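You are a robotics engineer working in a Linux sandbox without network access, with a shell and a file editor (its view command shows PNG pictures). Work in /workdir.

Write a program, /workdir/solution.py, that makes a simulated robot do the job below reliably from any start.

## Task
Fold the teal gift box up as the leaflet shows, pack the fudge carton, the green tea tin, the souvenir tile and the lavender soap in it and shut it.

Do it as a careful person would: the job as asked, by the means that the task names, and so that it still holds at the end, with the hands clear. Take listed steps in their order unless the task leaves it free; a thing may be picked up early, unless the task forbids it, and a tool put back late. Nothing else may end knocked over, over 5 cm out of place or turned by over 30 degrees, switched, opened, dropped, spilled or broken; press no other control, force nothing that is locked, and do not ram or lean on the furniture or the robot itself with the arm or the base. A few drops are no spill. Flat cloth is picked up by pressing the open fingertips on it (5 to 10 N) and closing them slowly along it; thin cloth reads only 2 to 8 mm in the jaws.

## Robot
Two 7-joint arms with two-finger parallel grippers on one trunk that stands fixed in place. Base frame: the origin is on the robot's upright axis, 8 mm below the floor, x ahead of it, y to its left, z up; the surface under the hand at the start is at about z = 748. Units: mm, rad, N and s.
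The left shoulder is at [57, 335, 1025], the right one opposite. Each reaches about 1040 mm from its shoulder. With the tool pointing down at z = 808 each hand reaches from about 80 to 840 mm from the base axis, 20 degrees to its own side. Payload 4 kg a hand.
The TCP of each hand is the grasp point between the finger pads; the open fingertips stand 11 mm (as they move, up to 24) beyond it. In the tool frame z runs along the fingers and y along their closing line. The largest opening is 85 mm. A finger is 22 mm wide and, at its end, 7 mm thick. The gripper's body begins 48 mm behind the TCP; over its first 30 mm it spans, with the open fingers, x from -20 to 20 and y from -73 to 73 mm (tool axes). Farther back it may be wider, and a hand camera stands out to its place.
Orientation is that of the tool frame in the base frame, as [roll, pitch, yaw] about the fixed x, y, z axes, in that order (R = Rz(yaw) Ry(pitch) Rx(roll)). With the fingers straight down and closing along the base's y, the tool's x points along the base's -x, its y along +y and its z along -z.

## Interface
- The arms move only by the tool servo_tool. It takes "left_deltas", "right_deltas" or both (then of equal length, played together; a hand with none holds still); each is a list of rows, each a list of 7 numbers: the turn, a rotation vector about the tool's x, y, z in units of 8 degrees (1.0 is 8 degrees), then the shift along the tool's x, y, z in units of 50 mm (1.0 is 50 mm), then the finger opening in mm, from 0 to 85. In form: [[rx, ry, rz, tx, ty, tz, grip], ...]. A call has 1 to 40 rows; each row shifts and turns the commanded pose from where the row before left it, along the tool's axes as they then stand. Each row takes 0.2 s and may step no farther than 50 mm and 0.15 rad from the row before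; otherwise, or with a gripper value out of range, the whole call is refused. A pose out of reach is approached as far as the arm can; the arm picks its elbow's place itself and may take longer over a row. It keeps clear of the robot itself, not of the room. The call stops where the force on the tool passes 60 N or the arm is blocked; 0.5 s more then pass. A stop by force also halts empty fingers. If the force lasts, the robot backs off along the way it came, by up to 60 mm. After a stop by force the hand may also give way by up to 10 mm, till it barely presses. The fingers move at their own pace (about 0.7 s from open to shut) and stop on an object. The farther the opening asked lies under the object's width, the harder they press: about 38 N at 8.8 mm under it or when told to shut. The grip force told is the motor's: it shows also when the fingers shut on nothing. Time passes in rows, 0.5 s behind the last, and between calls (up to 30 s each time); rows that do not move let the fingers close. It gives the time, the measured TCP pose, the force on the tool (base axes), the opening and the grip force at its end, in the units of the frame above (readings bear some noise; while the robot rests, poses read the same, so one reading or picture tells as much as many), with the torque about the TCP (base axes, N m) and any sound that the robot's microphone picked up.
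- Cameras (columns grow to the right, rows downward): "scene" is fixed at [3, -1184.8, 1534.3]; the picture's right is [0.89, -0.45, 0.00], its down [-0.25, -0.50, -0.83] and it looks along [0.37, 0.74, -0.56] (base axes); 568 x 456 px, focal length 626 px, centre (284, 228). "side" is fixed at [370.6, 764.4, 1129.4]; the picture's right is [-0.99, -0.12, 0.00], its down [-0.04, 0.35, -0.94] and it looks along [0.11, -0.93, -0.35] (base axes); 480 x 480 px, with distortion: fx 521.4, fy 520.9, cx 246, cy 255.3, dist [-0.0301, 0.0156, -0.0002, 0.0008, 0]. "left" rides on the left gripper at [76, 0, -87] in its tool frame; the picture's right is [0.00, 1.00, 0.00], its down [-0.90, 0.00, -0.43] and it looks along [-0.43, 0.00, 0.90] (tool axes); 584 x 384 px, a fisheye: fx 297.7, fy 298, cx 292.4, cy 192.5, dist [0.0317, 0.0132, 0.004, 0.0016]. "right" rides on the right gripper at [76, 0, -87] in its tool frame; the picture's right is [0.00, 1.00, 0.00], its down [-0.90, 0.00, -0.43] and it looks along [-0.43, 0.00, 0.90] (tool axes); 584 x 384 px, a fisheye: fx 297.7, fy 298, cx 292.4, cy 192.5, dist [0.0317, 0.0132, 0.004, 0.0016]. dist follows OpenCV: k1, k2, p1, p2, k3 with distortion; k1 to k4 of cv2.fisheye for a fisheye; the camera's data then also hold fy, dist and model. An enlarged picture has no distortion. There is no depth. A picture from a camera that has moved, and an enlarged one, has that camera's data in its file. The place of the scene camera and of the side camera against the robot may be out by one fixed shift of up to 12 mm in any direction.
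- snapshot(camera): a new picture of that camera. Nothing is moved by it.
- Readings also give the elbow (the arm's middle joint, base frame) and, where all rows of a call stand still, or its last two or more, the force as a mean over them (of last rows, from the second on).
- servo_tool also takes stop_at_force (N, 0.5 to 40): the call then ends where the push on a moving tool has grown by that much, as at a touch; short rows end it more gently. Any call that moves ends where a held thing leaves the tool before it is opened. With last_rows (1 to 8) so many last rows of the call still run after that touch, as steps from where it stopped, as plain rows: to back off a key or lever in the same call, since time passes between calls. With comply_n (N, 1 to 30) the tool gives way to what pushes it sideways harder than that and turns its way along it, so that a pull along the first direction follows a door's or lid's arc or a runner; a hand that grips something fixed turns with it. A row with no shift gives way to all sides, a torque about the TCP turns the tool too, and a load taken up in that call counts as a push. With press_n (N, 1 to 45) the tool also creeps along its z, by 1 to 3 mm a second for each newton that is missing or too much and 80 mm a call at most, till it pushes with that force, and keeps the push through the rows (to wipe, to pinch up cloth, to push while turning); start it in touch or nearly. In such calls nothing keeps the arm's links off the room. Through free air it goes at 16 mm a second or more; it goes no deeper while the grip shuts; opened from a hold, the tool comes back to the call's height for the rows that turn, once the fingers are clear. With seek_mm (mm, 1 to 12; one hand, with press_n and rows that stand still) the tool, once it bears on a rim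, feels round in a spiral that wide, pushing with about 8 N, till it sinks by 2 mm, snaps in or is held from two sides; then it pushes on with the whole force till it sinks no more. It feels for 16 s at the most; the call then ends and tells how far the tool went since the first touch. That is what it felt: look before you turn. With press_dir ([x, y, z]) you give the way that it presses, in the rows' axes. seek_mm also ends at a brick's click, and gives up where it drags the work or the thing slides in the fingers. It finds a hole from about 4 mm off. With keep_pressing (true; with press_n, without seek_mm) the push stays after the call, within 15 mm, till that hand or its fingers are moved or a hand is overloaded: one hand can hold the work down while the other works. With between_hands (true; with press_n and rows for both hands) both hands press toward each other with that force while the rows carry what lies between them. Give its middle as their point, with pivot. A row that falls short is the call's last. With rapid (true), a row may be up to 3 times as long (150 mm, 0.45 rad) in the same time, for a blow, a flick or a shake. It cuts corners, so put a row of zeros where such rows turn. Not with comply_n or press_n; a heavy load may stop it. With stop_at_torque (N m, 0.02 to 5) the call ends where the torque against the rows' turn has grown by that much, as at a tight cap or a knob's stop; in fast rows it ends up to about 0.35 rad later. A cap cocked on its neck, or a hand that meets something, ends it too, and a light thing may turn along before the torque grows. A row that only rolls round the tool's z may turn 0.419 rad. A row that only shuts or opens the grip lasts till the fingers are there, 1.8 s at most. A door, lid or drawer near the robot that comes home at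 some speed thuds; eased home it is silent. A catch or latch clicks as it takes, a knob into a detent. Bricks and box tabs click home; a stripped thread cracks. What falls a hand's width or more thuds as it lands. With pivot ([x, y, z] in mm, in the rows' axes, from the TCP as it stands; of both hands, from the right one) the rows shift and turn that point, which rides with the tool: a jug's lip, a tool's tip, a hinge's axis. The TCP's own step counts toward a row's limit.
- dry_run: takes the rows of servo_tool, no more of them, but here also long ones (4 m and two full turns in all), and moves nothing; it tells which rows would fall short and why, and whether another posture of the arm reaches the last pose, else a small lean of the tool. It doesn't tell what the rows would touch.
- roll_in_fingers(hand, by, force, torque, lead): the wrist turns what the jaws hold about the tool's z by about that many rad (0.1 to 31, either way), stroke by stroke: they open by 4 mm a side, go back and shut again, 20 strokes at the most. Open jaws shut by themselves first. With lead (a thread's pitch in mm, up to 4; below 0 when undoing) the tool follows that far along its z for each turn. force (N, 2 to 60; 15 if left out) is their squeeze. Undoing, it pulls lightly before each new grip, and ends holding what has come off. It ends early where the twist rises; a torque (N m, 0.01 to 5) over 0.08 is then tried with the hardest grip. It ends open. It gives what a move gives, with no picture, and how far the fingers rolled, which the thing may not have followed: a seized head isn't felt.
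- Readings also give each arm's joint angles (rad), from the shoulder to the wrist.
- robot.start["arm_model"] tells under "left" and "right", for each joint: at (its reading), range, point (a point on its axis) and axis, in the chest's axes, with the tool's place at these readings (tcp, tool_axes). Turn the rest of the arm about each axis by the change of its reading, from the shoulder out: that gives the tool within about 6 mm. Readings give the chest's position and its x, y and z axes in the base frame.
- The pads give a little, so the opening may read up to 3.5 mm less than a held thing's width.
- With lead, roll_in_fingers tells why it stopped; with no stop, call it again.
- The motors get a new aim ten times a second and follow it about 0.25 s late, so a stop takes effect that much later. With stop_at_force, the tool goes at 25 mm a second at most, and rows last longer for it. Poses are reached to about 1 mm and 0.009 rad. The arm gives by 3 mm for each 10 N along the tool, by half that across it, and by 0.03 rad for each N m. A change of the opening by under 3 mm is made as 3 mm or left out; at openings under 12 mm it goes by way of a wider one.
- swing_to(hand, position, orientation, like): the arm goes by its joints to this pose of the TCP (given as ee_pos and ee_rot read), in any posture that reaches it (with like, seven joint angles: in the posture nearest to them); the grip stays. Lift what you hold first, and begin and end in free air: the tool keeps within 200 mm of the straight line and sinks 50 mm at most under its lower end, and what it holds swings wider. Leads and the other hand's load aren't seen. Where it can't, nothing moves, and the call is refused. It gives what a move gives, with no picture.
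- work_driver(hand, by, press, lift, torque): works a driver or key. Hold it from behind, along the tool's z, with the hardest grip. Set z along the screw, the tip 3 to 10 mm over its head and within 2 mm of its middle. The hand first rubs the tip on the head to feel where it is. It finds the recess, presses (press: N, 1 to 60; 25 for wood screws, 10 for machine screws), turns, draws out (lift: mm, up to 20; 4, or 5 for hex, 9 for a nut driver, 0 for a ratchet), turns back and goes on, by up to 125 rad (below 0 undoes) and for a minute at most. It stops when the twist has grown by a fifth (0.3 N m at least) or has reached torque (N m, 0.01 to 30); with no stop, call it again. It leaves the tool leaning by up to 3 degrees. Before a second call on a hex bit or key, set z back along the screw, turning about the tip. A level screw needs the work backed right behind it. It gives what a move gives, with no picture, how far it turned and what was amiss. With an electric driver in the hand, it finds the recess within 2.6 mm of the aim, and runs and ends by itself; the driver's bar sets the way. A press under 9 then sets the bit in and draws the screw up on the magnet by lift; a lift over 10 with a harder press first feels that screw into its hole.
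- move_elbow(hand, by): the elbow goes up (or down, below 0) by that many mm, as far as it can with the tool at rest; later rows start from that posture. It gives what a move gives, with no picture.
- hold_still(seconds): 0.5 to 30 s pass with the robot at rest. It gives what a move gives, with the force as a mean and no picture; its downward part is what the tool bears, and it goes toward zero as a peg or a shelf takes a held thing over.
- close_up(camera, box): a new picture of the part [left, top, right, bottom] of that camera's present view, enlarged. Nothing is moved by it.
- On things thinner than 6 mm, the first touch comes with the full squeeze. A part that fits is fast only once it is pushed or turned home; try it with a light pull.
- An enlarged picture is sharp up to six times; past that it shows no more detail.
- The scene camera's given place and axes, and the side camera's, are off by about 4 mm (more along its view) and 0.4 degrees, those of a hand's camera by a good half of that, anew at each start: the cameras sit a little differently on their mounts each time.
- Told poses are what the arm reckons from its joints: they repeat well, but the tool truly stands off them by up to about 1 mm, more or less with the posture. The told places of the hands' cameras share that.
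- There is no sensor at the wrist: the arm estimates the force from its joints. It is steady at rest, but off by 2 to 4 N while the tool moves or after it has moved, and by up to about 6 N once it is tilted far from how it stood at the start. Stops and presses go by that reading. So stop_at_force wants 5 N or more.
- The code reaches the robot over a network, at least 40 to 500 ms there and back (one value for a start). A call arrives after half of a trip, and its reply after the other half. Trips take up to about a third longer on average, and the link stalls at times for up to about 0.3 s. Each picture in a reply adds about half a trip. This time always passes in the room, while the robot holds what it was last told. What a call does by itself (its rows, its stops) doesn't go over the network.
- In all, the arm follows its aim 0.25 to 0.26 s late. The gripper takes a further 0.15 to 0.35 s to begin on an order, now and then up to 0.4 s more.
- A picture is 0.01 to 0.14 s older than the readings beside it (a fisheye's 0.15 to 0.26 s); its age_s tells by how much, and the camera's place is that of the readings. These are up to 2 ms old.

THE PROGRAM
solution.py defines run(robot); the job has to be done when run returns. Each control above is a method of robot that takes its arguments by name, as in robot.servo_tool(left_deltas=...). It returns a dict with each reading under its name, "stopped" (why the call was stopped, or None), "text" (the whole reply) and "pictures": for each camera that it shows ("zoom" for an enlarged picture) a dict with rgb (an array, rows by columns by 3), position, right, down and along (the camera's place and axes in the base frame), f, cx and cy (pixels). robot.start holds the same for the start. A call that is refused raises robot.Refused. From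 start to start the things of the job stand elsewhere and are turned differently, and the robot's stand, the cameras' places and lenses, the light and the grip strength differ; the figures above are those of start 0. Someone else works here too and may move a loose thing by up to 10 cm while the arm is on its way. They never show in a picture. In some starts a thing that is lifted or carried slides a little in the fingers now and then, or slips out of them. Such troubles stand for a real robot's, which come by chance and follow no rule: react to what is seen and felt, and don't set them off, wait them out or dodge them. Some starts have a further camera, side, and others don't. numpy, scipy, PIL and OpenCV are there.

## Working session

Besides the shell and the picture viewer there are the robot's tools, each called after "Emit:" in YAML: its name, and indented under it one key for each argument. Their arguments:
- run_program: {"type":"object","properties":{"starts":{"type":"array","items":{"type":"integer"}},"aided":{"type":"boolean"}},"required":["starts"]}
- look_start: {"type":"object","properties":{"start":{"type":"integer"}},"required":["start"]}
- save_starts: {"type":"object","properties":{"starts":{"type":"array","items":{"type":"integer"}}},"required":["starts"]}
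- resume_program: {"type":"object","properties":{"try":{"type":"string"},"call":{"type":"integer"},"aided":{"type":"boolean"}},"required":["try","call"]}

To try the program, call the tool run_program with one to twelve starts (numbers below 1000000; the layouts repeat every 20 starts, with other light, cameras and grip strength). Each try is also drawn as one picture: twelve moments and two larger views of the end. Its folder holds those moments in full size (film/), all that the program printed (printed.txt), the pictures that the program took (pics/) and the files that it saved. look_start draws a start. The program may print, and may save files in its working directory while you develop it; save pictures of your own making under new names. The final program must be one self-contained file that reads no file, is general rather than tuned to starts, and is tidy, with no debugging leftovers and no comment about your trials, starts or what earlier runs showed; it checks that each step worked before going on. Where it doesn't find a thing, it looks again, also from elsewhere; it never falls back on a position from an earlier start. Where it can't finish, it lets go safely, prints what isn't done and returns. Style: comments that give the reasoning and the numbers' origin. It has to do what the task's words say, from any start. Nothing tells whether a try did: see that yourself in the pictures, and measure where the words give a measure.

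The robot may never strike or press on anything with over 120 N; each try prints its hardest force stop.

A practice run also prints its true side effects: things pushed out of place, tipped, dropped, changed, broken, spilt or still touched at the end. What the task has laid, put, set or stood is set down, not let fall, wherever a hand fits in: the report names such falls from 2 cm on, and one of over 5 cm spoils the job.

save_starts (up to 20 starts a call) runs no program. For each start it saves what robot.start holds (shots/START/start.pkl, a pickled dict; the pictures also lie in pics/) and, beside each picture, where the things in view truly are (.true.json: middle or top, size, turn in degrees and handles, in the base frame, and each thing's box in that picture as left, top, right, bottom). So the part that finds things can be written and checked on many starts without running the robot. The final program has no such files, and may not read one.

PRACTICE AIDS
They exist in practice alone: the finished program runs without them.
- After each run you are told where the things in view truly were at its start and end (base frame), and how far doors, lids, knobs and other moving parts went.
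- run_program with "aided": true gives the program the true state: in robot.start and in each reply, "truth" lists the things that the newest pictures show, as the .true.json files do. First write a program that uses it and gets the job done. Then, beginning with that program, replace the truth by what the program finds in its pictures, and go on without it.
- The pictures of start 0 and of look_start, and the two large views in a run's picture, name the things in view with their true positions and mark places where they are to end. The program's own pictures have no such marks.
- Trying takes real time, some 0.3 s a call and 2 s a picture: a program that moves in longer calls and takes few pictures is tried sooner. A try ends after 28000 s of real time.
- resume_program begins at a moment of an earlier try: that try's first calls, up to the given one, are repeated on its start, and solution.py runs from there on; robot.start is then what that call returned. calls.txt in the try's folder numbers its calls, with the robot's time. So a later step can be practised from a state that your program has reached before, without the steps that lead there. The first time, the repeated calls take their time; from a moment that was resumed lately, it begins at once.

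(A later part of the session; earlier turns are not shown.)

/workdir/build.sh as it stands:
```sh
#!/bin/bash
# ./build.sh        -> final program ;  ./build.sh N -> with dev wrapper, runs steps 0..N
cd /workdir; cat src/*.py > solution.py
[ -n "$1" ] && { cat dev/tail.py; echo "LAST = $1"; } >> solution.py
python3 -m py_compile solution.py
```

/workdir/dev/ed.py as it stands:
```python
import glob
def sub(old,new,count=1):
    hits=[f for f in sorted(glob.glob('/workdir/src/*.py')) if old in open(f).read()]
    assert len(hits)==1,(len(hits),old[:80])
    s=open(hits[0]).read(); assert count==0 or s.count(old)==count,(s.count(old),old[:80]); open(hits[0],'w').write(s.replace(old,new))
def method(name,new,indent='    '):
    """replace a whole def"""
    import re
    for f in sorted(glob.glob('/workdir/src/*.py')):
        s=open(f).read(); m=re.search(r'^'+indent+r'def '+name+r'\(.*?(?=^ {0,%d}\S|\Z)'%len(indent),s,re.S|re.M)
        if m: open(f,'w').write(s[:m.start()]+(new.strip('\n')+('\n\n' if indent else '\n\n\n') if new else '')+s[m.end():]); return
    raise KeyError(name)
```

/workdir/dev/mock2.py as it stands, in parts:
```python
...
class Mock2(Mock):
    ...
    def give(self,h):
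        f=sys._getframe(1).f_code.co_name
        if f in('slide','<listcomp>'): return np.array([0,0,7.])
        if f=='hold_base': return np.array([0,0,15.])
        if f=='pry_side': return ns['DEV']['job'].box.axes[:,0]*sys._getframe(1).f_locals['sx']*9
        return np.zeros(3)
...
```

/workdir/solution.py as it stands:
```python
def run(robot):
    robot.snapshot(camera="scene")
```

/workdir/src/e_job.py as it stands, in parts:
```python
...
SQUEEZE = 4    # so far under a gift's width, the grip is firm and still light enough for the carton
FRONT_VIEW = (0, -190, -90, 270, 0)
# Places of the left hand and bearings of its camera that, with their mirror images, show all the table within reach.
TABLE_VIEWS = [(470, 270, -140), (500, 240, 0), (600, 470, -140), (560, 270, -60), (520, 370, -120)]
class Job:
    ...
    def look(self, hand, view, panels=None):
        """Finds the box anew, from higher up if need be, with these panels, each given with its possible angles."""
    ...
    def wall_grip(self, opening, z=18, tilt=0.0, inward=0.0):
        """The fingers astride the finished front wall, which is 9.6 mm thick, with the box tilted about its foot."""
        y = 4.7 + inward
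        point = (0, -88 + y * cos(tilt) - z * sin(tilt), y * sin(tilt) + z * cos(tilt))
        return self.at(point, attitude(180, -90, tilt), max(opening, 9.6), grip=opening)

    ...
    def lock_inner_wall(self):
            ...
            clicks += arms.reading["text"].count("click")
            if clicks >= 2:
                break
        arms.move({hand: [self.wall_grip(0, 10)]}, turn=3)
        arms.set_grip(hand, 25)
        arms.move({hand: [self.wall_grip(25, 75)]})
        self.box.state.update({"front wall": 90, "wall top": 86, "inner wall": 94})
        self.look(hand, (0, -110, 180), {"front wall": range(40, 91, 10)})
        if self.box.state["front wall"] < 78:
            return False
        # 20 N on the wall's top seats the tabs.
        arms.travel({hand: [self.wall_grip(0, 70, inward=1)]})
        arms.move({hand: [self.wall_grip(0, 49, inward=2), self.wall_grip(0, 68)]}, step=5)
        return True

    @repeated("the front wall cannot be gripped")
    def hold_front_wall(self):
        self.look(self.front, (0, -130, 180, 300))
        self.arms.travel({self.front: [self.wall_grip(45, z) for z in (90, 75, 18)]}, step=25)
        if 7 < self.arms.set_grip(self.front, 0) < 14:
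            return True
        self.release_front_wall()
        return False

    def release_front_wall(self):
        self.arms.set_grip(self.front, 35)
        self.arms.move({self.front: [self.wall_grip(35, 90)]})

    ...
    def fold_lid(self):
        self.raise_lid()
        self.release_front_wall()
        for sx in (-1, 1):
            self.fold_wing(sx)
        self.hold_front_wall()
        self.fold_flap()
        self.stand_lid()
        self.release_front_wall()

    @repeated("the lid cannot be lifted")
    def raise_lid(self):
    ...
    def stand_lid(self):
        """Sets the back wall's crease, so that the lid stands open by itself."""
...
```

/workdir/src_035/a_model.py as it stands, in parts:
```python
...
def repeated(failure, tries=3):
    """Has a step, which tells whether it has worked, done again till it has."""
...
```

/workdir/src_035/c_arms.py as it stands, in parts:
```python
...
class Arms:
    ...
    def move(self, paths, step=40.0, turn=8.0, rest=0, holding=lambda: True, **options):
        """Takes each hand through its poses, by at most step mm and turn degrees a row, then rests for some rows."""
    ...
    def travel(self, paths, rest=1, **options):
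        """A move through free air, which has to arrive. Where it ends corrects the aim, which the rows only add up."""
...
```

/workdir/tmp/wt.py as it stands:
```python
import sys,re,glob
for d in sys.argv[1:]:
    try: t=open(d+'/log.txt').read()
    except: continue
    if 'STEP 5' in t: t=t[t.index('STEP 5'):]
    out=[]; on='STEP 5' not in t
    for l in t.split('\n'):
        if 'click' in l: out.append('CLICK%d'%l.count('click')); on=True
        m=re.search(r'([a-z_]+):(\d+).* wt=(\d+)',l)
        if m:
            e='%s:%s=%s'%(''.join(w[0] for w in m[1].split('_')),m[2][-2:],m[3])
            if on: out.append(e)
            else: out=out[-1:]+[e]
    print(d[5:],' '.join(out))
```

Emit:
resume_program:
  try: "036_start206"
  call: 204
  aided: true

```text
start 206: the program ran to its end; ended at 488 s after 1 calls; force stops 0; side effects: none; picture: runs/041_start206/film.png
truly, at the start (base frame, mm): teal gift box middle [518.0, 81.0, 744.0], turned 167.0 degrees; fudge carton middle [579.0, 422.0, 752.0], turned 13.0 degrees; teal gift box inside top [517.0, 80.0, 745.0], turned 167.0 degrees; green tea tin middle [487.0, 356.0, 753.0], turned 79.0 degrees; souvenir tile middle [329.0, 357.0, 750.0], turned -107.0 degrees; lavender soap middle [502.0, -327.0, 752.0], turned -103.0 degrees; teal gift box right back ear middle [377.0, -2.0, 744.0], turned to 0.0 degrees (shut 90.0, open 0.0); teal gift box right lid wing middle [362.0, -116.0, 744.0], turned to 0.0 degrees (shut 90.0, open 0.0); teal gift box back wall middle [492.0, -30.0, 744.0], turned to -0.0 degrees (shut 90.0, open 0.0); teal gift box lid middle [468.0, -136.0, 744.0], turned to 0.0 degrees (shut 90.0, open 0.0); teal gift box right side middle [401.0,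 108.0, 744.0], turned to 0.0 degrees (shut 90.0, open 0.0); teal gift box inner wall middle [556.0, 253.0, 744.0], turned to -0.0 degrees (shut 90.0, open 0.0); teal gift box lid flap middle [445.0, -238.0, 744.0], turned to 0.0 degrees (shut 90.0, open 0.0); teal gift box wall top middle [550.0, 223.0, 744.0], turned to -0.0 degrees (shut 90.0, open 0.0); teal gift box right front ear middle [426.0, 217.0, 744.0], turned to -0.0 degrees (shut 90.0, open 0.0); teal gift box left lid wing middle [573.0, -164.0, 744.0], turned to 0.0 degrees (shut 90.0, open 0.0)
truly, at the end (base frame, mm): teal gift box middle [472.0, 61.0, 744.0], turned 180.0 degrees; fudge carton middle [579.0, 422.0, 752.0], turned 13.0 degrees; teal gift box inside top [472.0, 59.0, 745.0], turned 180.0 degrees; green tea tin middle [567.0, 328.0, 753.0], turned 79.0 degrees; souvenir tile middle [329.0, 357.0, 750.0], turned -107.0 degrees; lavender soap middle [506.0, -395.0, 752.0], turned -103.0 degrees; teal gift box lid flap middle [472.0, -194.0, 901.0], turned to 60.1 degrees (shut 90.0, open 0.0); teal gift box left front ear middle [535.0, 144.0, 772.0], turned to 89.6 degrees (shut 90.0, open 0.0); teal gift box front wall middle [472.0, 148.0, 772.0], turned to 89.6 degrees (shut 90.0, open 0.0); teal gift box wall top middle [472.0, 144.0, 800.0], turned to 77.6 degrees (shut 90.0, open 0.0); teal gift box inner wall middle [472.0, 141.0, 773.0], turned to 101.5 degrees (shut 90.0, open 0.0); teal gift box right front ear middle [410.0, 144.0, 772.0], turned to 89.6 degrees (shut 90.0, open 0.0); teal gift box right lid wing middle [388.0, -123.0, 847.0], turned to 97.2 degrees (shut 90.0, open 0.0); teal gift box lid middle [472.0, -133.0, 828.0], turned to -0.3 degrees (shut 90.0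, open 0.0); teal gift box left lid wing middle [557.0, -123.0, 847.0], turned to 95.2 degrees (shut 90.0, open 0.0); teal gift box left side middle [564.0, 61.0, 772.0], turned to 88.8 degrees (shut 90.0, open 0.0)
truly, parts that move: teal gift box right back ear turns from 90 (shut) to 0 (open) degrees: 0 at the start, -12.5 to 142.3 on the way, 84.7 at the end; teal gift box right lid wing turns from 90 (shut) to 0 (open) degrees: 0 at the start, 0 to 164.3 on the way, 97.2 at the end; teal gift box back wall turns from 90 (shut) to 0 (open) degrees: -0 at the start, -0 to 84.7 on the way, 38.3 at the end; teal gift box lid turns from 90 (shut) to 0 (open) degrees: 0 at the start, -1.1 to 14.6 on the way, -0.3 at the end; teal gift box right side turns from 90 (shut) to 0 (open) degrees: 0 at the start, 0 to 88.8 on the way, 88.8 at the end; teal gift box inner wall turns from 90 (shut) to 0 (open) degrees: -0 at the start, -0 to 108.2 on the way, 101.5 at the end; teal gift box lid flap turns from 90 (shut) to 0 (open) degrees: 0 at the start, -1.2 to 108 on the way, 60.1 at the end; teal gift box wall top turns from 90 (shut) to 0 (open) degrees: -0 at the start, -0 to 80.3 on the way, 77.6 at the end
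```

```bash
cd /workdir && PYTHONPATH=dev python3 - <<'E'
from ed import *
sub('''        if self.box.state["front wall"] < 78:
            return False
        # 20 N on the wall's top seats the tabs.
        arms.travel({hand: [self.wall_grip(0, 70, inward=1)]})
        arms.move({hand: [self.wall_grip(0, 49, inward=2), self.wall_grip(0, 68)]}, step=5)
        return True
''','''        return self.box.state["front wall"] > 78 and self.seat_tabs()

    def seat_tabs(self):
        """Drives the tabs fully home with 25 N on the inner edge of the wall's top. Tells if the wall bore that."""
        above, pressed = (self.wall_grip(0, z, inward=4) for z in (70, 44))
        self.arms.travel({self.front: [above]}, rest=3)
        self.arms.move({self.front: [pressed]}, step=5, rest=12)
        borne = self.arms.give(self.front)[2] > 6
        self.arms.move({self.front: [above]}, step=5)
        return borne
''')
sub('''        self.stand_lid()
        self.release_front_wall()
''','''        self.stand_lid()
        self.release_front_wall()
        self.seat_tabs()    # a grip on the wall lets them ease up in their slots
''')
E
./build.sh 9 && python3 dev/mock2.py 0 1 2>&1 | tail -30 | cut -c1-200
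```

```text
######### 0
work place [440, 30, -90] park ['fudge carton', 'souvenir tile']
   !! pry_side:1017 table=6.0(right:inner)
   !! pry_side:1021 table=8.0(right:inner)
   !! overfold_side:1033 table=10.7(right:inner)
FAILED rolling the inner wall in the tabs do not go into their slots
######### 1
Traceback (most recent call last):
  File "/workdir/dev/mock2.py", line 57, in <module>
    T['gift box leaflet']=pickle.load(open(d+'/steps.pkl','rb'))[-1][1][-1].get('gift box leaflet',dict(centre=[2000,0,0],yaw=-90))
                                      ~~~~^^^^^^^^^^^^^^^^^^^^^
FileNotFoundError: [Errno 2] No such file or directory: '/workdir/runs/036_start201/steps.pkl'
```

```bash
cd /workdir && PYTHONPATH=dev python3 - <<'E'
from ed import *
sub('''        return self.box.state["front wall"] > 78 and self.seat_tabs()

    def seat_tabs(self):
        """Drives the tabs fully home with 25 N on the inner edge of the wall's top. Tells if the wall bore that."""
''','''        if self.box.state["front wall"] < 78:
            return False
        self.seat_tabs()
        return True

    @repeated("the tabs cannot be pressed home")
    def seat_tabs(self):
        """Drives the tabs fully home with some 25 N on the inner edge of the wall's top."""
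        self.look(self.front, WALL_VIEW)
''')
sub('''        self.look(self.front, (0, -130, 180, 300))
''','''        self.look(self.front, WALL_VIEW)
''')
sub('''FRONT_VIEW = (0, -190, -90, 270, 0)
''','''FRONT_VIEW, WALL_VIEW = (0, -190, -90, 270, 0), (0, -130, 180, 300)    # viewpoints facing the front wall, and along it
''')
sub('''# a grip on the wall lets them ease up in their slots''','''# a grip on the wall lets the tabs ease up in their slots''')
E
./build.sh 9; cat src/*.py | awk 'length>120'
```

```text
(no output)
```

Emit:
run_program:
  starts: [206,201,156,162]
  aided: true

```text
start 206: the program ran to its end; ended at 653 s after 296 calls; force stops 0; side effects: none; picture: runs/042_start206/film.png
truly, at the start (base frame, mm): teal gift box middle [518.0, 81.0, 744.0], turned 167.0 degrees; fudge carton middle [579.0, 422.0, 752.0], turned 13.0 degrees; teal gift box inside top [517.0, 80.0, 745.0], turned 167.0 degrees; green tea tin middle [487.0, 356.0, 753.0], turned 79.0 degrees; souvenir tile middle [329.0, 357.0, 750.0], turned -107.0 degrees; lavender soap middle [502.0, -327.0, 752.0], turned -103.0 degrees; teal gift box right back ear middle [377.0, -2.0, 744.0], turned to 0.0 degrees (shut 90.0, open 0.0); teal gift box right lid wing middle [362.0, -116.0, 744.0], turned to 0.0 degrees (shut 90.0, open 0.0); teal gift box back wall middle [492.0, -30.0, 744.0], turned to -0.0 degrees (shut 90.0, open 0.0); teal gift box lid middle [468.0, -136.0, 744.0], turned to 0.0 degrees (shut 90.0, open 0.0); teal gift box right side middle [401.0, 108.0, 744.0], turned to 0.0 degrees (shut 90.0, open 0.0); teal gift box inner wall middle [556.0, 253.0, 744.0], turned to -0.0 degrees (shut 90.0, open 0.0); teal gift box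 lid flap middle [445.0, -238.0, 744.0], turned to 0.0 degrees (shut 90.0, open 0.0); teal gift box wall top middle [550.0, 223.0, 744.0], turned to -0.0 degrees (shut 90.0, open 0.0); teal gift box right front ear middle [426.0, 217.0, 744.0], turned to -0.0 degrees (shut 90.0, open 0.0); teal gift box left lid wing middle [573.0, -164.0, 744.0], turned to 0.0 degrees (shut 90.0, open 0.0)
truly, at the end (base frame, mm): teal gift box middle [474.0, 64.0, 744.0], turned -180.0 degrees; fudge carton middle [439.0, 85.0, 755.0], turned -90.0 degrees; teal gift box inside top [474.0, 62.0, 745.0], turned -180.0 degrees; green tea tin middle [505.0, 96.0, 756.0], turned 15.0 degrees; souvenir tile middle [442.0, 14.0, 753.0], turned -180.0 degrees; lavender soap middle [509.0, 30.0, 755.0], turned -89.0 degrees; teal gift box wall top middle [473.0, 147.0, 799.0], turned to 89.9 degrees (shut 90.0, open 0.0); teal gift box front wall middle [473.0, 151.0, 772.0], turned to 89.5 degrees (shut 90.0, open 0.0); teal gift box right front ear middle [411.0, 147.0, 772.0], turned to 89.6 degrees (shut 90.0, open 0.0); teal gift box inner wall middle [473.0, 143.0, 772.0], turned to 89.4 degrees (shut 90.0, open 0.0); teal gift box lid flap middle [473.0, 139.0, 773.0], turned to 86.6 degrees (shut 90.0, open 0.0); teal gift box left front ear middle [536.0, 147.0, 772.0], turned to 89.6 degrees (shut 90.0, open 0.0); teal gift box lid middle [474.0, 57.0, 798.0], turned to 93.2 degrees (shut 90.0, open 0.0); teal gift box right lid wing middle [389.0, 59.0, 776.0], turned to 95.0 degrees (shut 90.0, open 0.0); teal gift box right side middle [382.0, 63.0, 772.0], turned to 89.4 degrees (shut 90.0, open 0.0); teal gift box left lid wing middle [559.0, 60.0, 776.0], turned to 95.7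 degrees (shut 90.0, open 0.0)
truly, parts that move: teal gift box right back ear turns from 90 (shut) to 0 (open) degrees: 0 at the start, -34.9 to 143.3 on the way, 89.6 at the end; teal gift box right lid wing turns from 90 (shut) to 0 (open) degrees: 0 at the start, 0 to 161.6 on the way, 95 at the end; teal gift box back wall turns from 90 (shut) to 0 (open) degrees: -0 at the start, -0 to 90.5 on the way, 87.8 at the end; teal gift box lid turns from 90 (shut) to 0 (open) degrees: 0 at the start, -1.1 to 93.2 on the way, 93.2 at the end; teal gift box right side turns from 90 (shut) to 0 (open) degrees: 0 at the start, 0 to 148.5 on the way, 89.4 at the end; teal gift box inner wall turns from 90 (shut) to 0 (open) degrees: -0 at the start, -3.7 to 109.5 on the way, 89.4 at the end; teal gift box lid flap turns from 90 (shut) to 0 (open) degrees: 0 at the start, -1.1 to 109 on the way, 86.6 at the end; teal gift box wall top turns from 90 (shut) to 0 (open) degrees: -0 at the start, -0 to 98.3 on the way, 89.9 at the end

start 201: the program ran to its end; ended at 686 s after 288 calls; force stops 0; side effects: none; picture: runs/042_start201/film.png
truly, at the start (base frame, mm): teal gift box middle [506.0, 10.0, 747.0], turned -32.0 degrees; fudge carton middle [444.0, 251.0, 756.0], turned -154.0 degrees; teal gift box inside top [506.0, 12.0, 749.0], turned -32.0 degrees; green tea tin middle [638.0, 411.0, 756.0], turned -131.0 degrees; souvenir tile middle [729.0, 382.0, 754.0], turned -27.0 degrees; lavender soap middle [514.0, -341.0, 756.0], turned -43.0 degrees; teal gift box right front ear middle [546.0, -148.0, 747.0], turned to -0.0 degrees (shut 90.0, open 0.0); teal gift box right side middle [606.0, -53.0, 747.0], turned to 0.0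 degrees (shut 90.0, open 0.0); teal gift box front wall middle [445.0, -86.0, 747.0], turned to -0.0 degrees (shut 90.0, open 0.0); teal gift box wall top middle [428.0, -113.0, 747.0], turned to -0.0 degrees (shut 90.0, open 0.0); teal gift box inner wall middle [412.0, -138.0, 747.0], turned to -0.0 degrees (shut 90.0, open 0.0); teal gift box right back ear middle [666.0, 42.0, 747.0], turned to 0.0 degrees (shut 90.0, open 0.0); teal gift box left front ear middle [345.0, -22.0, 747.0], turned to -0.0 degrees (shut 90.0, open 0.0); teal gift box back wall middle [566.0, 107.0, 747.0], turned to -0.0 degrees (shut 90.0, open 0.0); teal gift box left side middle [405.0, 74.0, 747.0], turned to 0.0 degrees (shut 90.0, open 0.0); teal gift box left back ear middle [465.0, 169.0, 747.0], turned to 0.0 degrees (shut 90.0, open 0.0)
truly, at the end (base frame, mm): teal gift box middle [467.0, -57.0, 747.0], turned 0.0 degrees; fudge carton middle [430.0, -79.0, 759.0], turned 90.0 degrees; teal gift box inside top [467.0, -55.0, 749.0], turned 0.0 degrees; green tea tin middle [498.0, -91.0, 759.0], turned 165.0 degrees; souvenir tile middle [435.0, -8.0, 757.0], turned -90.0 degrees; lavender soap middle [502.0, -25.0, 759.0], turned 90.0 degrees; teal gift box wall top middle [467.0, -140.0, 802.0], turned to 93.8 degrees (shut 90.0, open 0.0); teal gift box front wall middle [467.0, -143.0, 775.0], turned to 89.5 degrees (shut 90.0, open 0.0); teal gift box left front ear middle [404.0, -140.0, 775.0], turned to 89.6 degrees (shut 90.0, open 0.0); teal gift box inner wall middle [467.0, -136.0, 775.0], turned to 85.4 degrees (shut 90.0, open 0.0); teal gift box lid flap middle [467.0, -132.0, 776.0], turned to 86.5 degrees (shut 90.0, open 0.0); teal gift box right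 front ear middle [529.0, -140.0, 775.0], turned to 89.6 degrees (shut 90.0, open 0.0); teal gift box lid middle [467.0, -50.0, 801.0], turned to 93.3 degrees (shut 90.0, open 0.0); teal gift box left lid wing middle [381.0, -53.0, 779.0], turned to 94.1 degrees (shut 90.0, open 0.0); teal gift box left side middle [375.0, -57.0, 775.0], turned to 89.7 degrees (shut 90.0, open 0.0); teal gift box right lid wing middle [551.0, -53.0, 780.0], turned to 97.0 degrees (shut 90.0, open 0.0)
truly, parts that move: teal gift box right front ear turns from 90 (shut) to 0 (open) degrees: -0 at the start, -48.5 to 146.1 on the way, 89.6 at the end; teal gift box right side turns from 90 (shut) to 0 (open) degrees: 0 at the start, 0 to 152.1 on the way, 89.7 at the end; teal gift box front wall turns from 90 (shut) to 0 (open) degrees: -0 at the start, -0 to 90.5 on the way, 89.5 at the end; teal gift box wall top turns from 90 (shut) to 0 (open) degrees: -0 at the start, -0 to 98.3 on the way, 93.8 at the end; teal gift box inner wall turns from 90 (shut) to 0 (open) degrees: -0 at the start, -3.3 to 109.2 on the way, 85.4 at the end; teal gift box right back ear turns from 90 (shut) to 0 (open) degrees: 0 at the start, -48.4 to 144.2 on the way, 89.5 at the end; teal gift box left front ear turns from 90 (shut) to 0 (open) degrees: -0 at the start, -35.5 to 146.1 on the way, 89.6 at the end; teal gift box back wall turns from 90 (shut) to 0 (open) degrees: -0 at the start, -0 to 90.5 on the way, 87.8 at the end

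start 156: the program ran to its end; ended at 697 s after 305 calls; force stops 0; side effects: none; picture: runs/042_start156/film.png
truly, at the start (base frame, mm): teal gift box middle [632.0, 53.0, 749.0], turned 145.0 degrees; fudge carton middle [523.0, 370.0, 757.0], turned 115.0 degrees; teal gift box inside top [631.0, 51.0, 750.0], turned 145.0 degrees; green tea tin middle [504.0, 247.0, 758.0], turned 10.0 degrees; souvenir tile middle [622.0, 278.0, 755.0], turned -1.0 degrees; lavender soap middle [493.0, -404.0, 757.0], turned -145.0 degrees; teal gift box lid middle [506.0, -131.0, 749.0], turned to 0.0 degrees (shut 90.0, open 0.0); teal gift box back wall middle [567.0, -42.0, 749.0], turned to -0.0 degrees (shut 90.0, open 0.0); teal gift box left lid wing middle [593.0, -196.0, 749.0], turned to 0.0 degrees (shut 90.0, open 0.0); teal gift box right lid wing middle [414.0, -73.0, 749.0], turned to 0.0 degrees (shut 90.0, open 0.0); teal gift box left back ear middle [666.0, -108.0, 749.0], turned to 0.0 degrees (shut 90.0, open 0.0); teal gift box lid flap middle [447.0, -217.0, 749.0], turned to 0.0 degrees (shut 90.0, open 0.0); teal gift box right back ear middle [470.0, 27.0, 749.0], turned to 0.0 degrees (shut 90.0, open 0.0); teal gift box left side middle [730.0, -15.0, 749.0], turned to -0.0 degrees (shut 90.0, open 0.0); teal gift box right side middle [534.0, 120.0, 749.0], turned to 0.0 degrees (shut 90.0, open 0.0); teal gift box right front ear middle [598.0, 213.0, 749.0], turned to -0.0 degrees (shut 90.0, open 0.0)
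truly, at the end (base frame, mm): teal gift box middle [522.0, 125.0, 749.0], turned -176.0 degrees; fudge carton middle [482.0, 146.0, 760.0], turned 94.0 degrees; teal gift box inside top [522.0, 123.0, 750.0], turned -176.0 degrees; green tea tin middle [549.0, 160.0, 761.0], turned -41.0 degrees; souvenir tile middle [491.0, 73.0, 758.0], turned -86.0 degrees; lavender soap middle [561.0, 97.0, 760.0], turned -84.0 degrees; teal gift box wall top middle [516.0, 208.0, 804.0], turned to 93.9 degrees (shut 90.0, open 0.0); teal gift box right front ear middle [454.0, 204.0, 777.0], turned to 89.6 degrees (shut 90.0, open 0.0); teal gift box front wall middle [516.0, 211.0, 777.0], turned to 89.5 degrees (shut 90.0, open 0.0); teal gift box inner wall middle [516.0, 204.0, 776.0], turned to 85.3 degrees (shut 90.0, open 0.0); teal gift box lid flap middle [516.0, 200.0, 778.0], turned to 86.7 degrees (shut 90.0, open 0.0); teal gift box left front ear middle [578.0, 212.0, 777.0], turned to 89.6 degrees (shut 90.0, open 0.0); teal gift box lid middle [522.0, 118.0, 803.0], turned to 93.1 degrees (shut 90.0, open 0.0); teal gift box right lid wing middle [436.0, 115.0, 781.0], turned to 93.3 degrees (shut 90.0, open 0.0); teal gift box right side middle [430.0, 118.0, 777.0], turned to 89.8 degrees (shut 90.0, open 0.0); teal gift box left lid wing middle [606.0, 126.0, 781.0], turned to 96.5 degrees (shut 90.0, open 0.0)
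truly, parts that move: teal gift box lid turns from 90 (shut) to 0 (open) degrees: 0 at the start, -1.2 to 93.1 on the way, 93.1 at the end; teal gift box back wall turns from 90 (shut) to 0 (open) degrees: -0 at the start, -0 to 90.5 on the way, 87.8 at the end; teal gift box left lid wing turns from 90 (shut) to 0 (open) degrees: 0 at the start, 0 to 164 on the way, 96.5 at the end; teal gift box right lid wing turns from 90 (shut) to 0 (open) degrees: 0 at the start, 0 to 158.1 on the way, 93.3 at the end; teal gift box left back ear turns from 90 (shut) to 0 (open) degrees: 0 at the start, -41.5 to 143.3 on the way, 89.5 at the end; teal gift box lid flap turns from 90 (shut) to 0 (open) degrees: 0 at the start, -1.3 to 113.2 on the way, 86.7 at the end; teal gift box right back ear turns from 90 (shut) to 0 (open) degrees: 0 at the start, -39.4 to 146.3 on the way, 89.5 at the end; teal gift box left side turns from 90 (shut) to 0 (open) degrees: -0 at the start, -0 to 150.2 on the way, 89.7 at the end

start 162: the program ran to its end; ended at 657 s after 296 calls; force stops 0; side effects: none; picture: runs/042_start162/film.png
truly, at the start (base frame, mm): teal gift box middle [601.0, 192.0, 733.0], turned 160.0 degrees; fudge carton middle [510.0, 465.0, 742.0], turned 54.0 degrees; teal gift box inside top [601.0, 190.0, 735.0], turned 160.0 degrees; green tea tin middle [740.0, 444.0, 742.0], turned 133.0 degrees; souvenir tile middle [461.0, 359.0, 740.0], turned 177.0 degrees; lavender soap middle [674.0, -229.0, 742.0], turned -112.0 degrees; teal gift box right front ear middle [528.0, 338.0, 733.0], turned to -0.0 degrees (shut 90.0, open 0.0); teal gift box right lid wing middle [422.0, 16.0, 733.0], turned to 0.0 degrees (shut 90.0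, open 0.0); teal gift box inner wall middle [662.0, 357.0, 733.0], turned to -0.0 degrees (shut 90.0, open 0.0); teal gift box wall top middle [651.0, 328.0, 733.0], turned to -0.0 degrees (shut 90.0, open 0.0); teal gift box front wall middle [641.0, 299.0, 733.0], turned to -0.0 degrees (shut 90.0, open 0.0); teal gift box lid flap middle [489.0, -116.0, 733.0], turned to 0.0 degrees (shut 90.0, open 0.0); teal gift box lid middle [525.0, -18.0, 733.0], turned to 0.0 degrees (shut 90.0, open 0.0); teal gift box right side middle [490.0, 233.0, 733.0], turned to 0.0 degrees (shut 90.0, open 0.0); teal gift box right back ear middle [451.0, 127.0, 733.0], turned to 0.0 degrees (shut 90.0, open 0.0); teal gift box back wall middle [562.0, 84.0, 733.0], turned to -0.0 degrees (shut 90.0, open 0.0)
truly, at the end (base frame, mm): teal gift box middle [504.0, 93.0, 733.0], turned -177.0 degrees; fudge carton middle [466.0, 114.0, 745.0], turned -87.0 degrees; teal gift box inside top [504.0, 91.0, 735.0], turned -177.0 degrees; green tea tin middle [534.0, 128.0, 745.0], turned 78.0 degrees; souvenir tile middle [473.0, 42.0, 743.0], turned 93.0 degrees; lavender soap middle [542.0, 62.0, 745.0], turned -88.0 degrees; teal gift box wall top middle [500.0, 177.0, 788.0], turned to 93.9 degrees (shut 90.0, open 0.0); teal gift box right front ear middle [438.0, 173.0, 761.0], turned to 89.6 degrees (shut 90.0, open 0.0); teal gift box front wall middle [500.0, 180.0, 761.0], turned to 89.5 degrees (shut 90.0, open 0.0); teal gift box inner wall middle [500.0, 173.0, 761.0], turned to 85.3 degrees (shut 90.0, open 0.0); teal gift box lid flap middle [500.0, 168.0, 762.0], turned to 86.6 degrees (shut 90.0, open 0.0); teal gift box left front ear middle [562.0, 180.0, 761.0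], turned to 89.6 degrees (shut 90.0, open 0.0); teal gift box lid middle [504.0, 86.0, 787.0], turned to 93.2 degrees (shut 90.0, open 0.0); teal gift box right lid wing middle [419.0, 85.0, 765.0], turned to 93.2 degrees (shut 90.0, open 0.0); teal gift box right side middle [412.0, 89.0, 761.0], turned to 89.7 degrees (shut 90.0, open 0.0); teal gift box left lid wing middle [589.0, 94.0, 765.0], turned to 96.6 degrees (shut 90.0, open 0.0)
truly, parts that move: teal gift box right front ear turns from 90 (shut) to 0 (open) degrees: -0 at the start, -28.7 to 144.8 on the way, 89.6 at the end; teal gift box right lid wing turns from 90 (shut) to 0 (open) degrees: 0 at the start, 0 to 158.2 on the way, 93.2 at the end; teal gift box inner wall turns from 90 (shut) to 0 (open) degrees: -0 at the start, -3.2 to 108.9 on the way, 85.3 at the end; teal gift box wall top turns from 90 (shut) to 0 (open) degrees: -0 at the start, -0 to 98.4 on the way, 93.9 at the end; teal gift box front wall turns from 90 (shut) to 0 (open) degrees: -0 at the start, -0 to 90.5 on the way, 89.5 at the end; teal gift box lid flap turns from 90 (shut) to 0 (open) degrees: 0 at the start, -1.3 to 112 on the way, 86.6 at the end; teal gift box lid turns from 90 (shut) to 0 (open) degrees: 0 at the start, -1.1 to 93.2 on the way, 93.2 at the end; teal gift box right side turns from 90 (shut) to 0 (open) degrees: 0 at the start, -0.1 to 147.1 on the way, 89.7 at the end
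```

```bash
cd /workdir && python3 tmp/wt.py runs/042_start*; for d in runs/042_start*; do echo $d; grep "seat_tabs" $d/log.txt | grep -v FIT | awk 'NR%4==3' | cut -c1-150; grep -c "NOTE stopped" $d/log.txt; tail -1 $d/log.txt; done; cp -r src src_042
for d in runs/042_start* runs/035_start*; do echo $d pries=$(grep -c "pry_side" $d/log.txt) rocks=$(grep -c "lock_inner_wall:1137" $d/log.txt) $(grep -o "F-\?[0-9]*,-\?[0-9]*,-\?[0-9]*" $d/log.txt | tr -d F | awk -F, '{m=sqrt($1*$1+$2*$2+$3*$3); if(m>M)M=m} END{print "maxF",M}'); done
```

```text
042_start156 liw:31=97 liw:33=71 CLICK2 liw:37=80 st:57=94 rfw:72=93 st:57=94
042_start162 liw:31=97 liw:33=71 CLICK2 liw:37=80 st:57=94 rfw:72=93 st:57=94
042_start201 liw:29=97 liw:33=71 CLICK2 liw:37=80 st:57=94 rfw:72=93 rfw:72=91 st:57=94
042_start206 liw:33=71 liw:37=78 CLICK2 liw:37=79 st:57=91 rfw:72=89
runs/042_start156
#156 354s seat_tabs:1157 l 0,-78,57 g0,1,13 F5,-2,25 w0.0/24 | iw=85 wt=94 true(-1,0,0 -0.5°)
#223 534s seat_tabs:1157 l 0,-79,57 g0,1,13 F7,-2,26 w0.0/22 | iw=85 wt=94 true(-1,0,0 -0.2°)
2
DONE t=697 call 305
runs/042_start162
#146 332s seat_tabs:1157 l -1,-78,57 g-1,1,13 F5,-4,26 w0.0/28 | iw=85 ns=90 wt=94 true(-2,1,1 -0.2°)
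#213 500s seat_tabs:1157 l -1,-78,57 g-1,1,13 F5,-3,26 w0.0/28 | iw=85 wt=94 true(-3,1,1 -0.5°)
4
DONE t=657 call 296
runs/042_start201
#133 329s seat_tabs:1157 r 0,-78,57 g0,1,13 F6,-3,23 w0.0/24 | iw=85 wt=94 true(-2,1,0 0.2°)
#200 504s seat_tabs:1157 r -1,-79,57 g0,1,13 F5,-2,25 w0.0/22 | iw=85 wt=94 true(-1,0,0 0.2°)
2
DONE t=686 call 288
runs/042_start206
#135 314s seat_tabs:1157 l -1,-78,57 g-1,1,13 F8,-3,24 w0.0/32 | iw=88 wt=91 true(-1,1,0 -0.6°)
#202 482s seat_tabs:1157 l 0,-79,57 g0,1,13 F8,-1,23 w0.0/32 | iw=89 true(-1,1,0 -0.5°)
5
DONE t=653 call 296
runs/042_start156 pries=10 rocks=1 maxF 34.5254
runs/042_start162 pries=10 rocks=1 maxF 37.3363
runs/042_start201 pries=10 rocks=1 maxF 43.2666
runs/042_start206 pries=10 rocks=2 maxF 42.6732
runs/035_start124 pries=15 rocks=2 maxF 37.6032
runs/035_start148 pries=10 rocks=1 maxF 40.6202
runs/035_start153 pries=10 rocks=2 maxF 41.1582
runs/035_start156 pries=10 rocks=2 maxF 34.7994
runs/035_start159 pries=10 rocks=1 maxF 36.1248
runs/035_start161 pries=10 rocks=1 maxF 43.1161
runs/035_start162 pries=10 rocks=1 maxF 37.4967
runs/035_start165 pries=10 rocks=1 maxF 36.4555
```

```bash
cd /workdir && ./build.sh && cp solution.py solution_043.py && diff solution_036.py solution.py; grep -c "truth\|pickle\|log.txt" solution.py
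```

```text
802c802
< FRONT_VIEW = (0, -190, -90, 270, 0)
---
> FRONT_VIEW, WALL_VIEW = (0, -190, -90, 270, 0), (0, -130, 180, 300)    # viewpoints facing the front wall, and along it
1148,1150c1148
<         # 20 N on the wall's top seats the tabs.
<         arms.travel({hand: [self.wall_grip(0, 70, inward=1)]})
<         arms.move({hand: [self.wall_grip(0, 49, inward=2), self.wall_grip(0, 68)]}, step=5)
---
>         self.seat_tabs()
1152a1151,1161
>     @repeated("the tabs cannot be pressed home")
>     def seat_tabs(self):
>         """Drives the tabs fully home with some 25 N on the inner edge of the wall's top."""
>         self.look(self.front, WALL_VIEW)
>         above, pressed = (self.wall_grip(0, z, inward=4) for z in (70, 44))
>         self.arms.travel({self.front: [above]}, rest=3)
>         self.arms.move({self.front: [pressed]}, step=5, rest=12)
>         borne = self.arms.give(self.front)[2] > 6
>         self.arms.move({self.front: [above]}, step=5)
>         return borne
> 
1155c1164
<         self.look(self.front, (0, -130, 180, 300))
---
>         self.look(self.front, WALL_VIEW)
1195a1205
>         self.seat_tabs()    # a grip on the wall lets the tabs ease up in their slots
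0
```

Emit:
run_program:
  starts: [320,321,322,323,324,325,326,327,328,329]

```text
start 320: the program ran to its end; ended at 634 s after 294 calls; force stops 0; side effects: none; picture: runs/043_start320/film.png
truly, at the start (base frame, mm): teal gift box middle [434.0, -49.0, 735.0], turned -175.0 degrees; fudge carton middle [442.0, 276.0, 743.0], turned -109.0 degrees; teal gift box inside top [434.0, -51.0, 736.0], turned -175.0 degrees; green tea tin middle [688.0, 128.0, 744.0], turned 38.0 degrees; souvenir tile middle [597.0, 207.0, 741.0], turned 145.0 degrees; lavender soap middle [480.0, -574.0, 743.0], turned -66.0 degrees; teal gift box lid middle [452.0, -272.0, 735.0], turned to 0.0 degrees (shut 90.0, open 0.0); teal gift box left lid wing middle [560.0, -267.0, 735.0], turned to 0.0 degrees (shut 90.0, open 0.0); teal gift box back wall middle [443.0, -163.0, 735.0], turned to -0.0 degrees (shut 90.0, open 0.0); teal gift box left back ear middle [561.0, -152.0, 735.0], turned to 0.0 degrees (shut 90.0, open 0.0); teal gift box lid flap middle [460.0, -376.0, 735.0], turned to 0.0 degrees (shut 90.0, open 0.0); teal gift box right lid wing middle [344.0, -284.0, 735.0], turned to 0.0 degrees (shut 90.0, open 0.0); teal gift box right back ear middle [324.0, -171.0, 735.0], turned to 0.0 degrees (shut 90.0, open 0.0); teal gift box inner wall middle [419.0, 126.0, 735.0], turned to -0.0 degrees (shut 90.0, open 0.0); teal gift box wall top middle [422.0, 95.0, 735.0], turned to -0.0 degrees (shut 90.0, open 0.0); teal gift box left side middle [552.0, -40.0, 735.0], turned to 0.0 degrees (shut 90.0, open 0.0)
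truly, at the end (base frame, mm): teal gift box middle [477.0, 42.0, 735.0], turned 179.0 degrees; fudge carton middle [440.0, 66.0, 746.0], turned -91.0 degrees; teal gift box inside top [477.0, 40.0, 736.0], turned 179.0 degrees; green tea tin middle [507.0, 75.0, 747.0], turned 0.0 degrees; souvenir tile middle [443.0, -7.0, 744.0], turned 90.0 degrees; lavender soap middle [514.0, 8.0, 746.0], turned 90.0 degrees; teal gift box wall top middle [477.0, 125.0, 790.0], turned to 93.3 degrees (shut 90.0, open 0.0); teal gift box right front ear middle [415.0, 126.0, 763.0], turned to 89.6 degrees (shut 90.0, open 0.0); teal gift box front wall middle [477.0, 129.0, 762.0], turned to 89.5 degrees (shut 90.0, open 0.0); teal gift box inner wall middle [477.0, 122.0, 762.0], turned to 86.0 degrees (shut 90.0, open 0.0); teal gift box lid flap middle [477.0, 117.0, 763.0], turned to 86.4 degrees (shut 90.0, open 0.0); teal gift box left front ear middle [540.0, 125.0, 763.0], turned to 89.6 degrees (shut 90.0, open 0.0); teal gift box lid middle [476.0, 35.0, 788.0], turned to 93.4 degrees (shut 90.0, open 0.0); teal gift box back wall middle [476.0, -46.0, 762.0], turned to 87.8 degrees (shut 90.0, open 0.0); teal gift box right lid wing middle [390.0, 39.0, 767.0], turned to 91.6 degrees (shut 90.0, open 0.0); teal gift box right side middle [385.0, 43.0, 762.0], turned to 89.6 degrees (shut 90.0, open 0.0)
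truly, parts that move: teal gift box lid turns from 90 (shut) to 0 (open) degrees: 0 at the start, -1.1 to 93.4 on the way, 93.4 at the end; teal gift box left lid wing turns from 90 (shut) to 0 (open) degrees: 0 at the start, 0 to 164.2 on the way, 96.5 at the end; teal gift box back wall turns from 90 (shut) to 0 (open) degrees: -0 at the start, -0.1 to 90.5 on the way, 87.8 at the end; teal gift box left back ear turns from 90 (shut) to 0 (open) degrees: 0 at the start, -39.1 to 143.5 on the way, 89.5 at the end; teal gift box lid flap turns from 90 (shut) to 0 (open) degrees: 0 at the start, -1.4 to 111 on the way, 86.4 at the end; teal gift box right lid wing turns from 90 (shut) to 0 (open) degrees: 0 at the start, 0 to 155.4 on the way, 91.6 at the end; teal gift box right back ear turns from 90 (shut) to 0 (open) degrees: 0 at the start, -37.5 to 144.3 on the way, 89.5 at the end; teal gift box inner wall turns from 90 (shut) to 0 (open) degrees: -0 at the start, -4.1 to 109.4 on the way, 86 at the end
The box is folded, packed and shut.

start 321: the program ran to its end; ended at 698 s after 283 calls; force stops 0; side effects: none; picture: runs/043_start321/film.png
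truly, at the start (base frame, mm): teal gift box middle [506.0, 10.0, 748.0], turned -32.0 degrees; fudge carton middle [444.0, 251.0, 756.0], turned -154.0 degrees; teal gift box inside top [506.0, 12.0, 749.0], turned -32.0 degrees; green tea tin middle [638.0, 411.0, 757.0], turned -131.0 degrees; souvenir tile middle [729.0, 382.0, 754.0], turned -27.0 degrees; lavender soap middle [514.0, -341.0, 756.0], turned -43.0 degrees; teal gift box front wall middle [445.0, -86.0, 748.0], turned to -0.0 degrees (shut 90.0, open 0.0); teal gift box wall top middle [428.0, -113.0, 748.0], turned to -0.0 degrees (shut 90.0, open 0.0); teal gift box inner wall middle [412.0, -138.0, 748.0], turned to -0.0 degrees (shut 90.0, open 0.0); teal gift box right front ear middle [546.0, -148.0, 748.0], turned to -0.0 degrees (shut 90.0, open 0.0); teal gift box left front ear middle [345.0, -22.0, 748.0], turned to -0.0 degrees (shut 90.0, open 0.0); teal gift box right side middle [606.0, -53.0, 748.0], turned to 0.0 degrees (shut 90.0, open 0.0); teal gift box left side middle [405.0, 74.0, 748.0], turned to 0.0 degrees (shut 90.0, open 0.0); teal gift box left lid wing middle [535.0, 260.0, 748.0], turned to 0.0 degrees (shut 90.0, open 0.0); teal gift box left back ear middle [465.0, 169.0, 748.0], turned to 0.0 degrees (shut 90.0, open 0.0); teal gift box back wall middle [566.0, 107.0, 748.0], turned to -0.0 degrees (shut 90.0, open 0.0)
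truly, at the end (base frame, mm): teal gift box middle [469.0, -57.0, 748.0], turned -2.0 degrees; fudge carton middle [431.0, -80.0, 759.0], turned 88.0 degrees; teal gift box inside top [469.0, -55.0, 749.0], turned -2.0 degrees; green tea tin middle [500.0, -93.0, 760.0], turned 164.0 degrees; souvenir tile middle [439.0, -8.0, 757.0], turned -93.0 degrees; lavender soap middle [506.0, -26.0, 759.0], turned 89.0 degrees; teal gift box wall top middle [467.0, -140.0, 803.0], turned to 93.1 degrees (shut 90.0, open 0.0); teal gift box front wall middle [466.0, -144.0, 776.0], turned to 89.5 degrees (shut 90.0, open 0.0); teal gift box left front ear middle [404.0, -139.0, 776.0], turned to 89.6 degrees (shut 90.0, open 0.0); teal gift box inner wall middle [467.0, -137.0, 776.0], turned to 86.1 degrees (shut 90.0, open 0.0); teal gift box lid flap middle [467.0, -132.0, 777.0], turned to 86.4 degrees (shut 90.0, open 0.0); teal gift box right front ear middle [529.0, -142.0, 776.0], turned to 89.6 degrees (shut 90.0, open 0.0); teal gift box lid middle [469.0, -50.0, 801.0], turned to 93.4 degrees (shut 90.0, open 0.0); teal gift box left lid wing middle [383.0, -51.0, 780.0], turned to 93.8 degrees (shut 90.0, open 0.0); teal gift box left side middle [377.0, -54.0, 776.0], turned to 89.6 degrees (shut 90.0, open 0.0); teal gift box right lid wing middle [553.0, -55.0, 780.0], turned to 97.0 degrees (shut 90.0, open 0.0)
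truly, parts that move: teal gift box front wall turns from 90 (shut) to 0 (open) degrees: -0 at the start, -0 to 90.5 on the way, 89.5 at the end; teal gift box wall top turns from 90 (shut) to 0 (open) degrees: -0 at the start, -0 to 98.3 on the way, 93.1 at the end; teal gift box inner wall turns from 90 (shut) to 0 (open) degrees: -0 at the start, -3.9 to 100.9 on the way, 86.1 at the end; teal gift box right front ear turns from 90 (shut) to 0 (open) degrees: -0 at the start, -38.7 to 149.7 on the way, 89.6 at the end; teal gift box left front ear turns from 90 (shut) to 0 (open) degrees: -0 at the start, -44.7 to 144.1 on the way, 89.6 at the end; teal gift box right side turns from 90 (shut) to 0 (open) degrees: 0 at the start, 0 to 149.5 on the way, 89.6 at the end; teal gift box left side turns from 90 (shut) to 0 (open) degrees: 0 at the start, 0 to 151 on the way, 89.6 at the end; teal gift box left lid wing turns from 90 (shut) to 0 (open) degrees: 0 at the start, 0 to 159.1 on the way, 93.8 at the end
The box is folded, packed and shut.

start 322: the program ran to its end; ended at 766 s after 297 calls; force stops 0; side effects: none; picture: runs/043_start322/film.png
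truly, at the start (base frame, mm): teal gift box middle [601.0, 192.0, 735.0], turned 160.0 degrees; fudge carton middle [510.0, 465.0, 744.0], turned 54.0 degrees; teal gift box inside top [601.0, 190.0, 737.0], turned 160.0 degrees; green tea tin middle [740.0, 444.0, 744.0], turned 133.0 degrees; souvenir tile middle [461.0, 359.0, 742.0], turned 177.0 degrees; lavender soap middle [674.0, -229.0, 744.0], turned -112.0 degrees; teal gift box right lid wing middle [422.0, 16.0, 735.0], turned to 0.0 degrees (shut 90.0, open 0.0); teal gift box lid middle [525.0, -18.0, 735.0], turned to 0.0 degrees (shut 90.0, open 0.0); teal gift box right back ear middle [451.0, 127.0, 735.0], turned to 0.0 degrees (shut 90.0, open 0.0); teal gift box lid flap middle [489.0, -116.0, 735.0], turned to 0.0 degrees (shut 90.0, open 0.0); teal gift box back wall middle [562.0, 84.0, 735.0], turned to -0.0 degrees (shut 90.0, open 0.0); teal gift box right front ear middle [528.0, 338.0, 735.0], turned to -0.0 degrees (shut 90.0, open 0.0); teal gift box left lid wing middle [625.0, -59.0, 735.0], turned to 0.0 degrees (shut 90.0, open 0.0); teal gift box inner wall middle [662.0, 357.0, 735.0], turned to -0.0 degrees (shut 90.0, open 0.0); teal gift box right side middle [490.0, 233.0, 735.0], turned to 0.0 degrees (shut 90.0, open 0.0); teal gift box wall top middle [651.0, 328.0, 735.0], turned to -0.0 degrees (shut 90.0, open 0.0)
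truly, at the end (base frame, mm): teal gift box middle [494.0, 95.0, 735.0], turned -175.0 degrees; fudge carton middle [457.0, 117.0, 747.0], turned -85.0 degrees; teal gift box inside top [494.0, 94.0, 737.0], turned -175.0 degrees; green tea tin middle [523.0, 133.0, 747.0], turned 80.0 degrees; souvenir tile middle [466.0, 46.0, 745.0], turned 95.0 degrees; lavender soap middle [531.0, 66.0, 747.0], turned -85.0 degrees; teal gift box wall top middle [487.0, 179.0, 790.0], turned to 92.1 degrees (shut 90.0, open 0.0); teal gift box front wall middle [487.0, 182.0, 763.0], turned to 89.5 degrees (shut 90.0, open 0.0); teal gift box right front ear middle [425.0, 174.0, 763.0], turned to 89.6 degrees (shut 90.0, open 0.0); teal gift box inner wall middle [488.0, 175.0, 763.0], turned to 87.2 degrees (shut 90.0, open 0.0); teal gift box lid flap middle [488.0, 170.0, 764.0], turned to 86.5 degrees (shut 90.0, open 0.0); teal gift box left front ear middle [549.0, 183.0, 763.0], turned to 89.6 degrees (shut 90.0, open 0.0); teal gift box lid middle [494.0, 88.0, 789.0], turned to 93.3 degrees (shut 90.0, open 0.0); teal gift box right lid wing middle [410.0, 85.0, 767.0], turned to 95.9 degrees (shut 90.0, open 0.0); teal gift box right side middle [402.0, 88.0, 763.0], turned to 89.5 degrees (shut 90.0, open 0.0); teal gift box left lid wing middle [580.0, 98.0, 767.0], turned to 93.4 degrees (shut 90.0, open 0.0)
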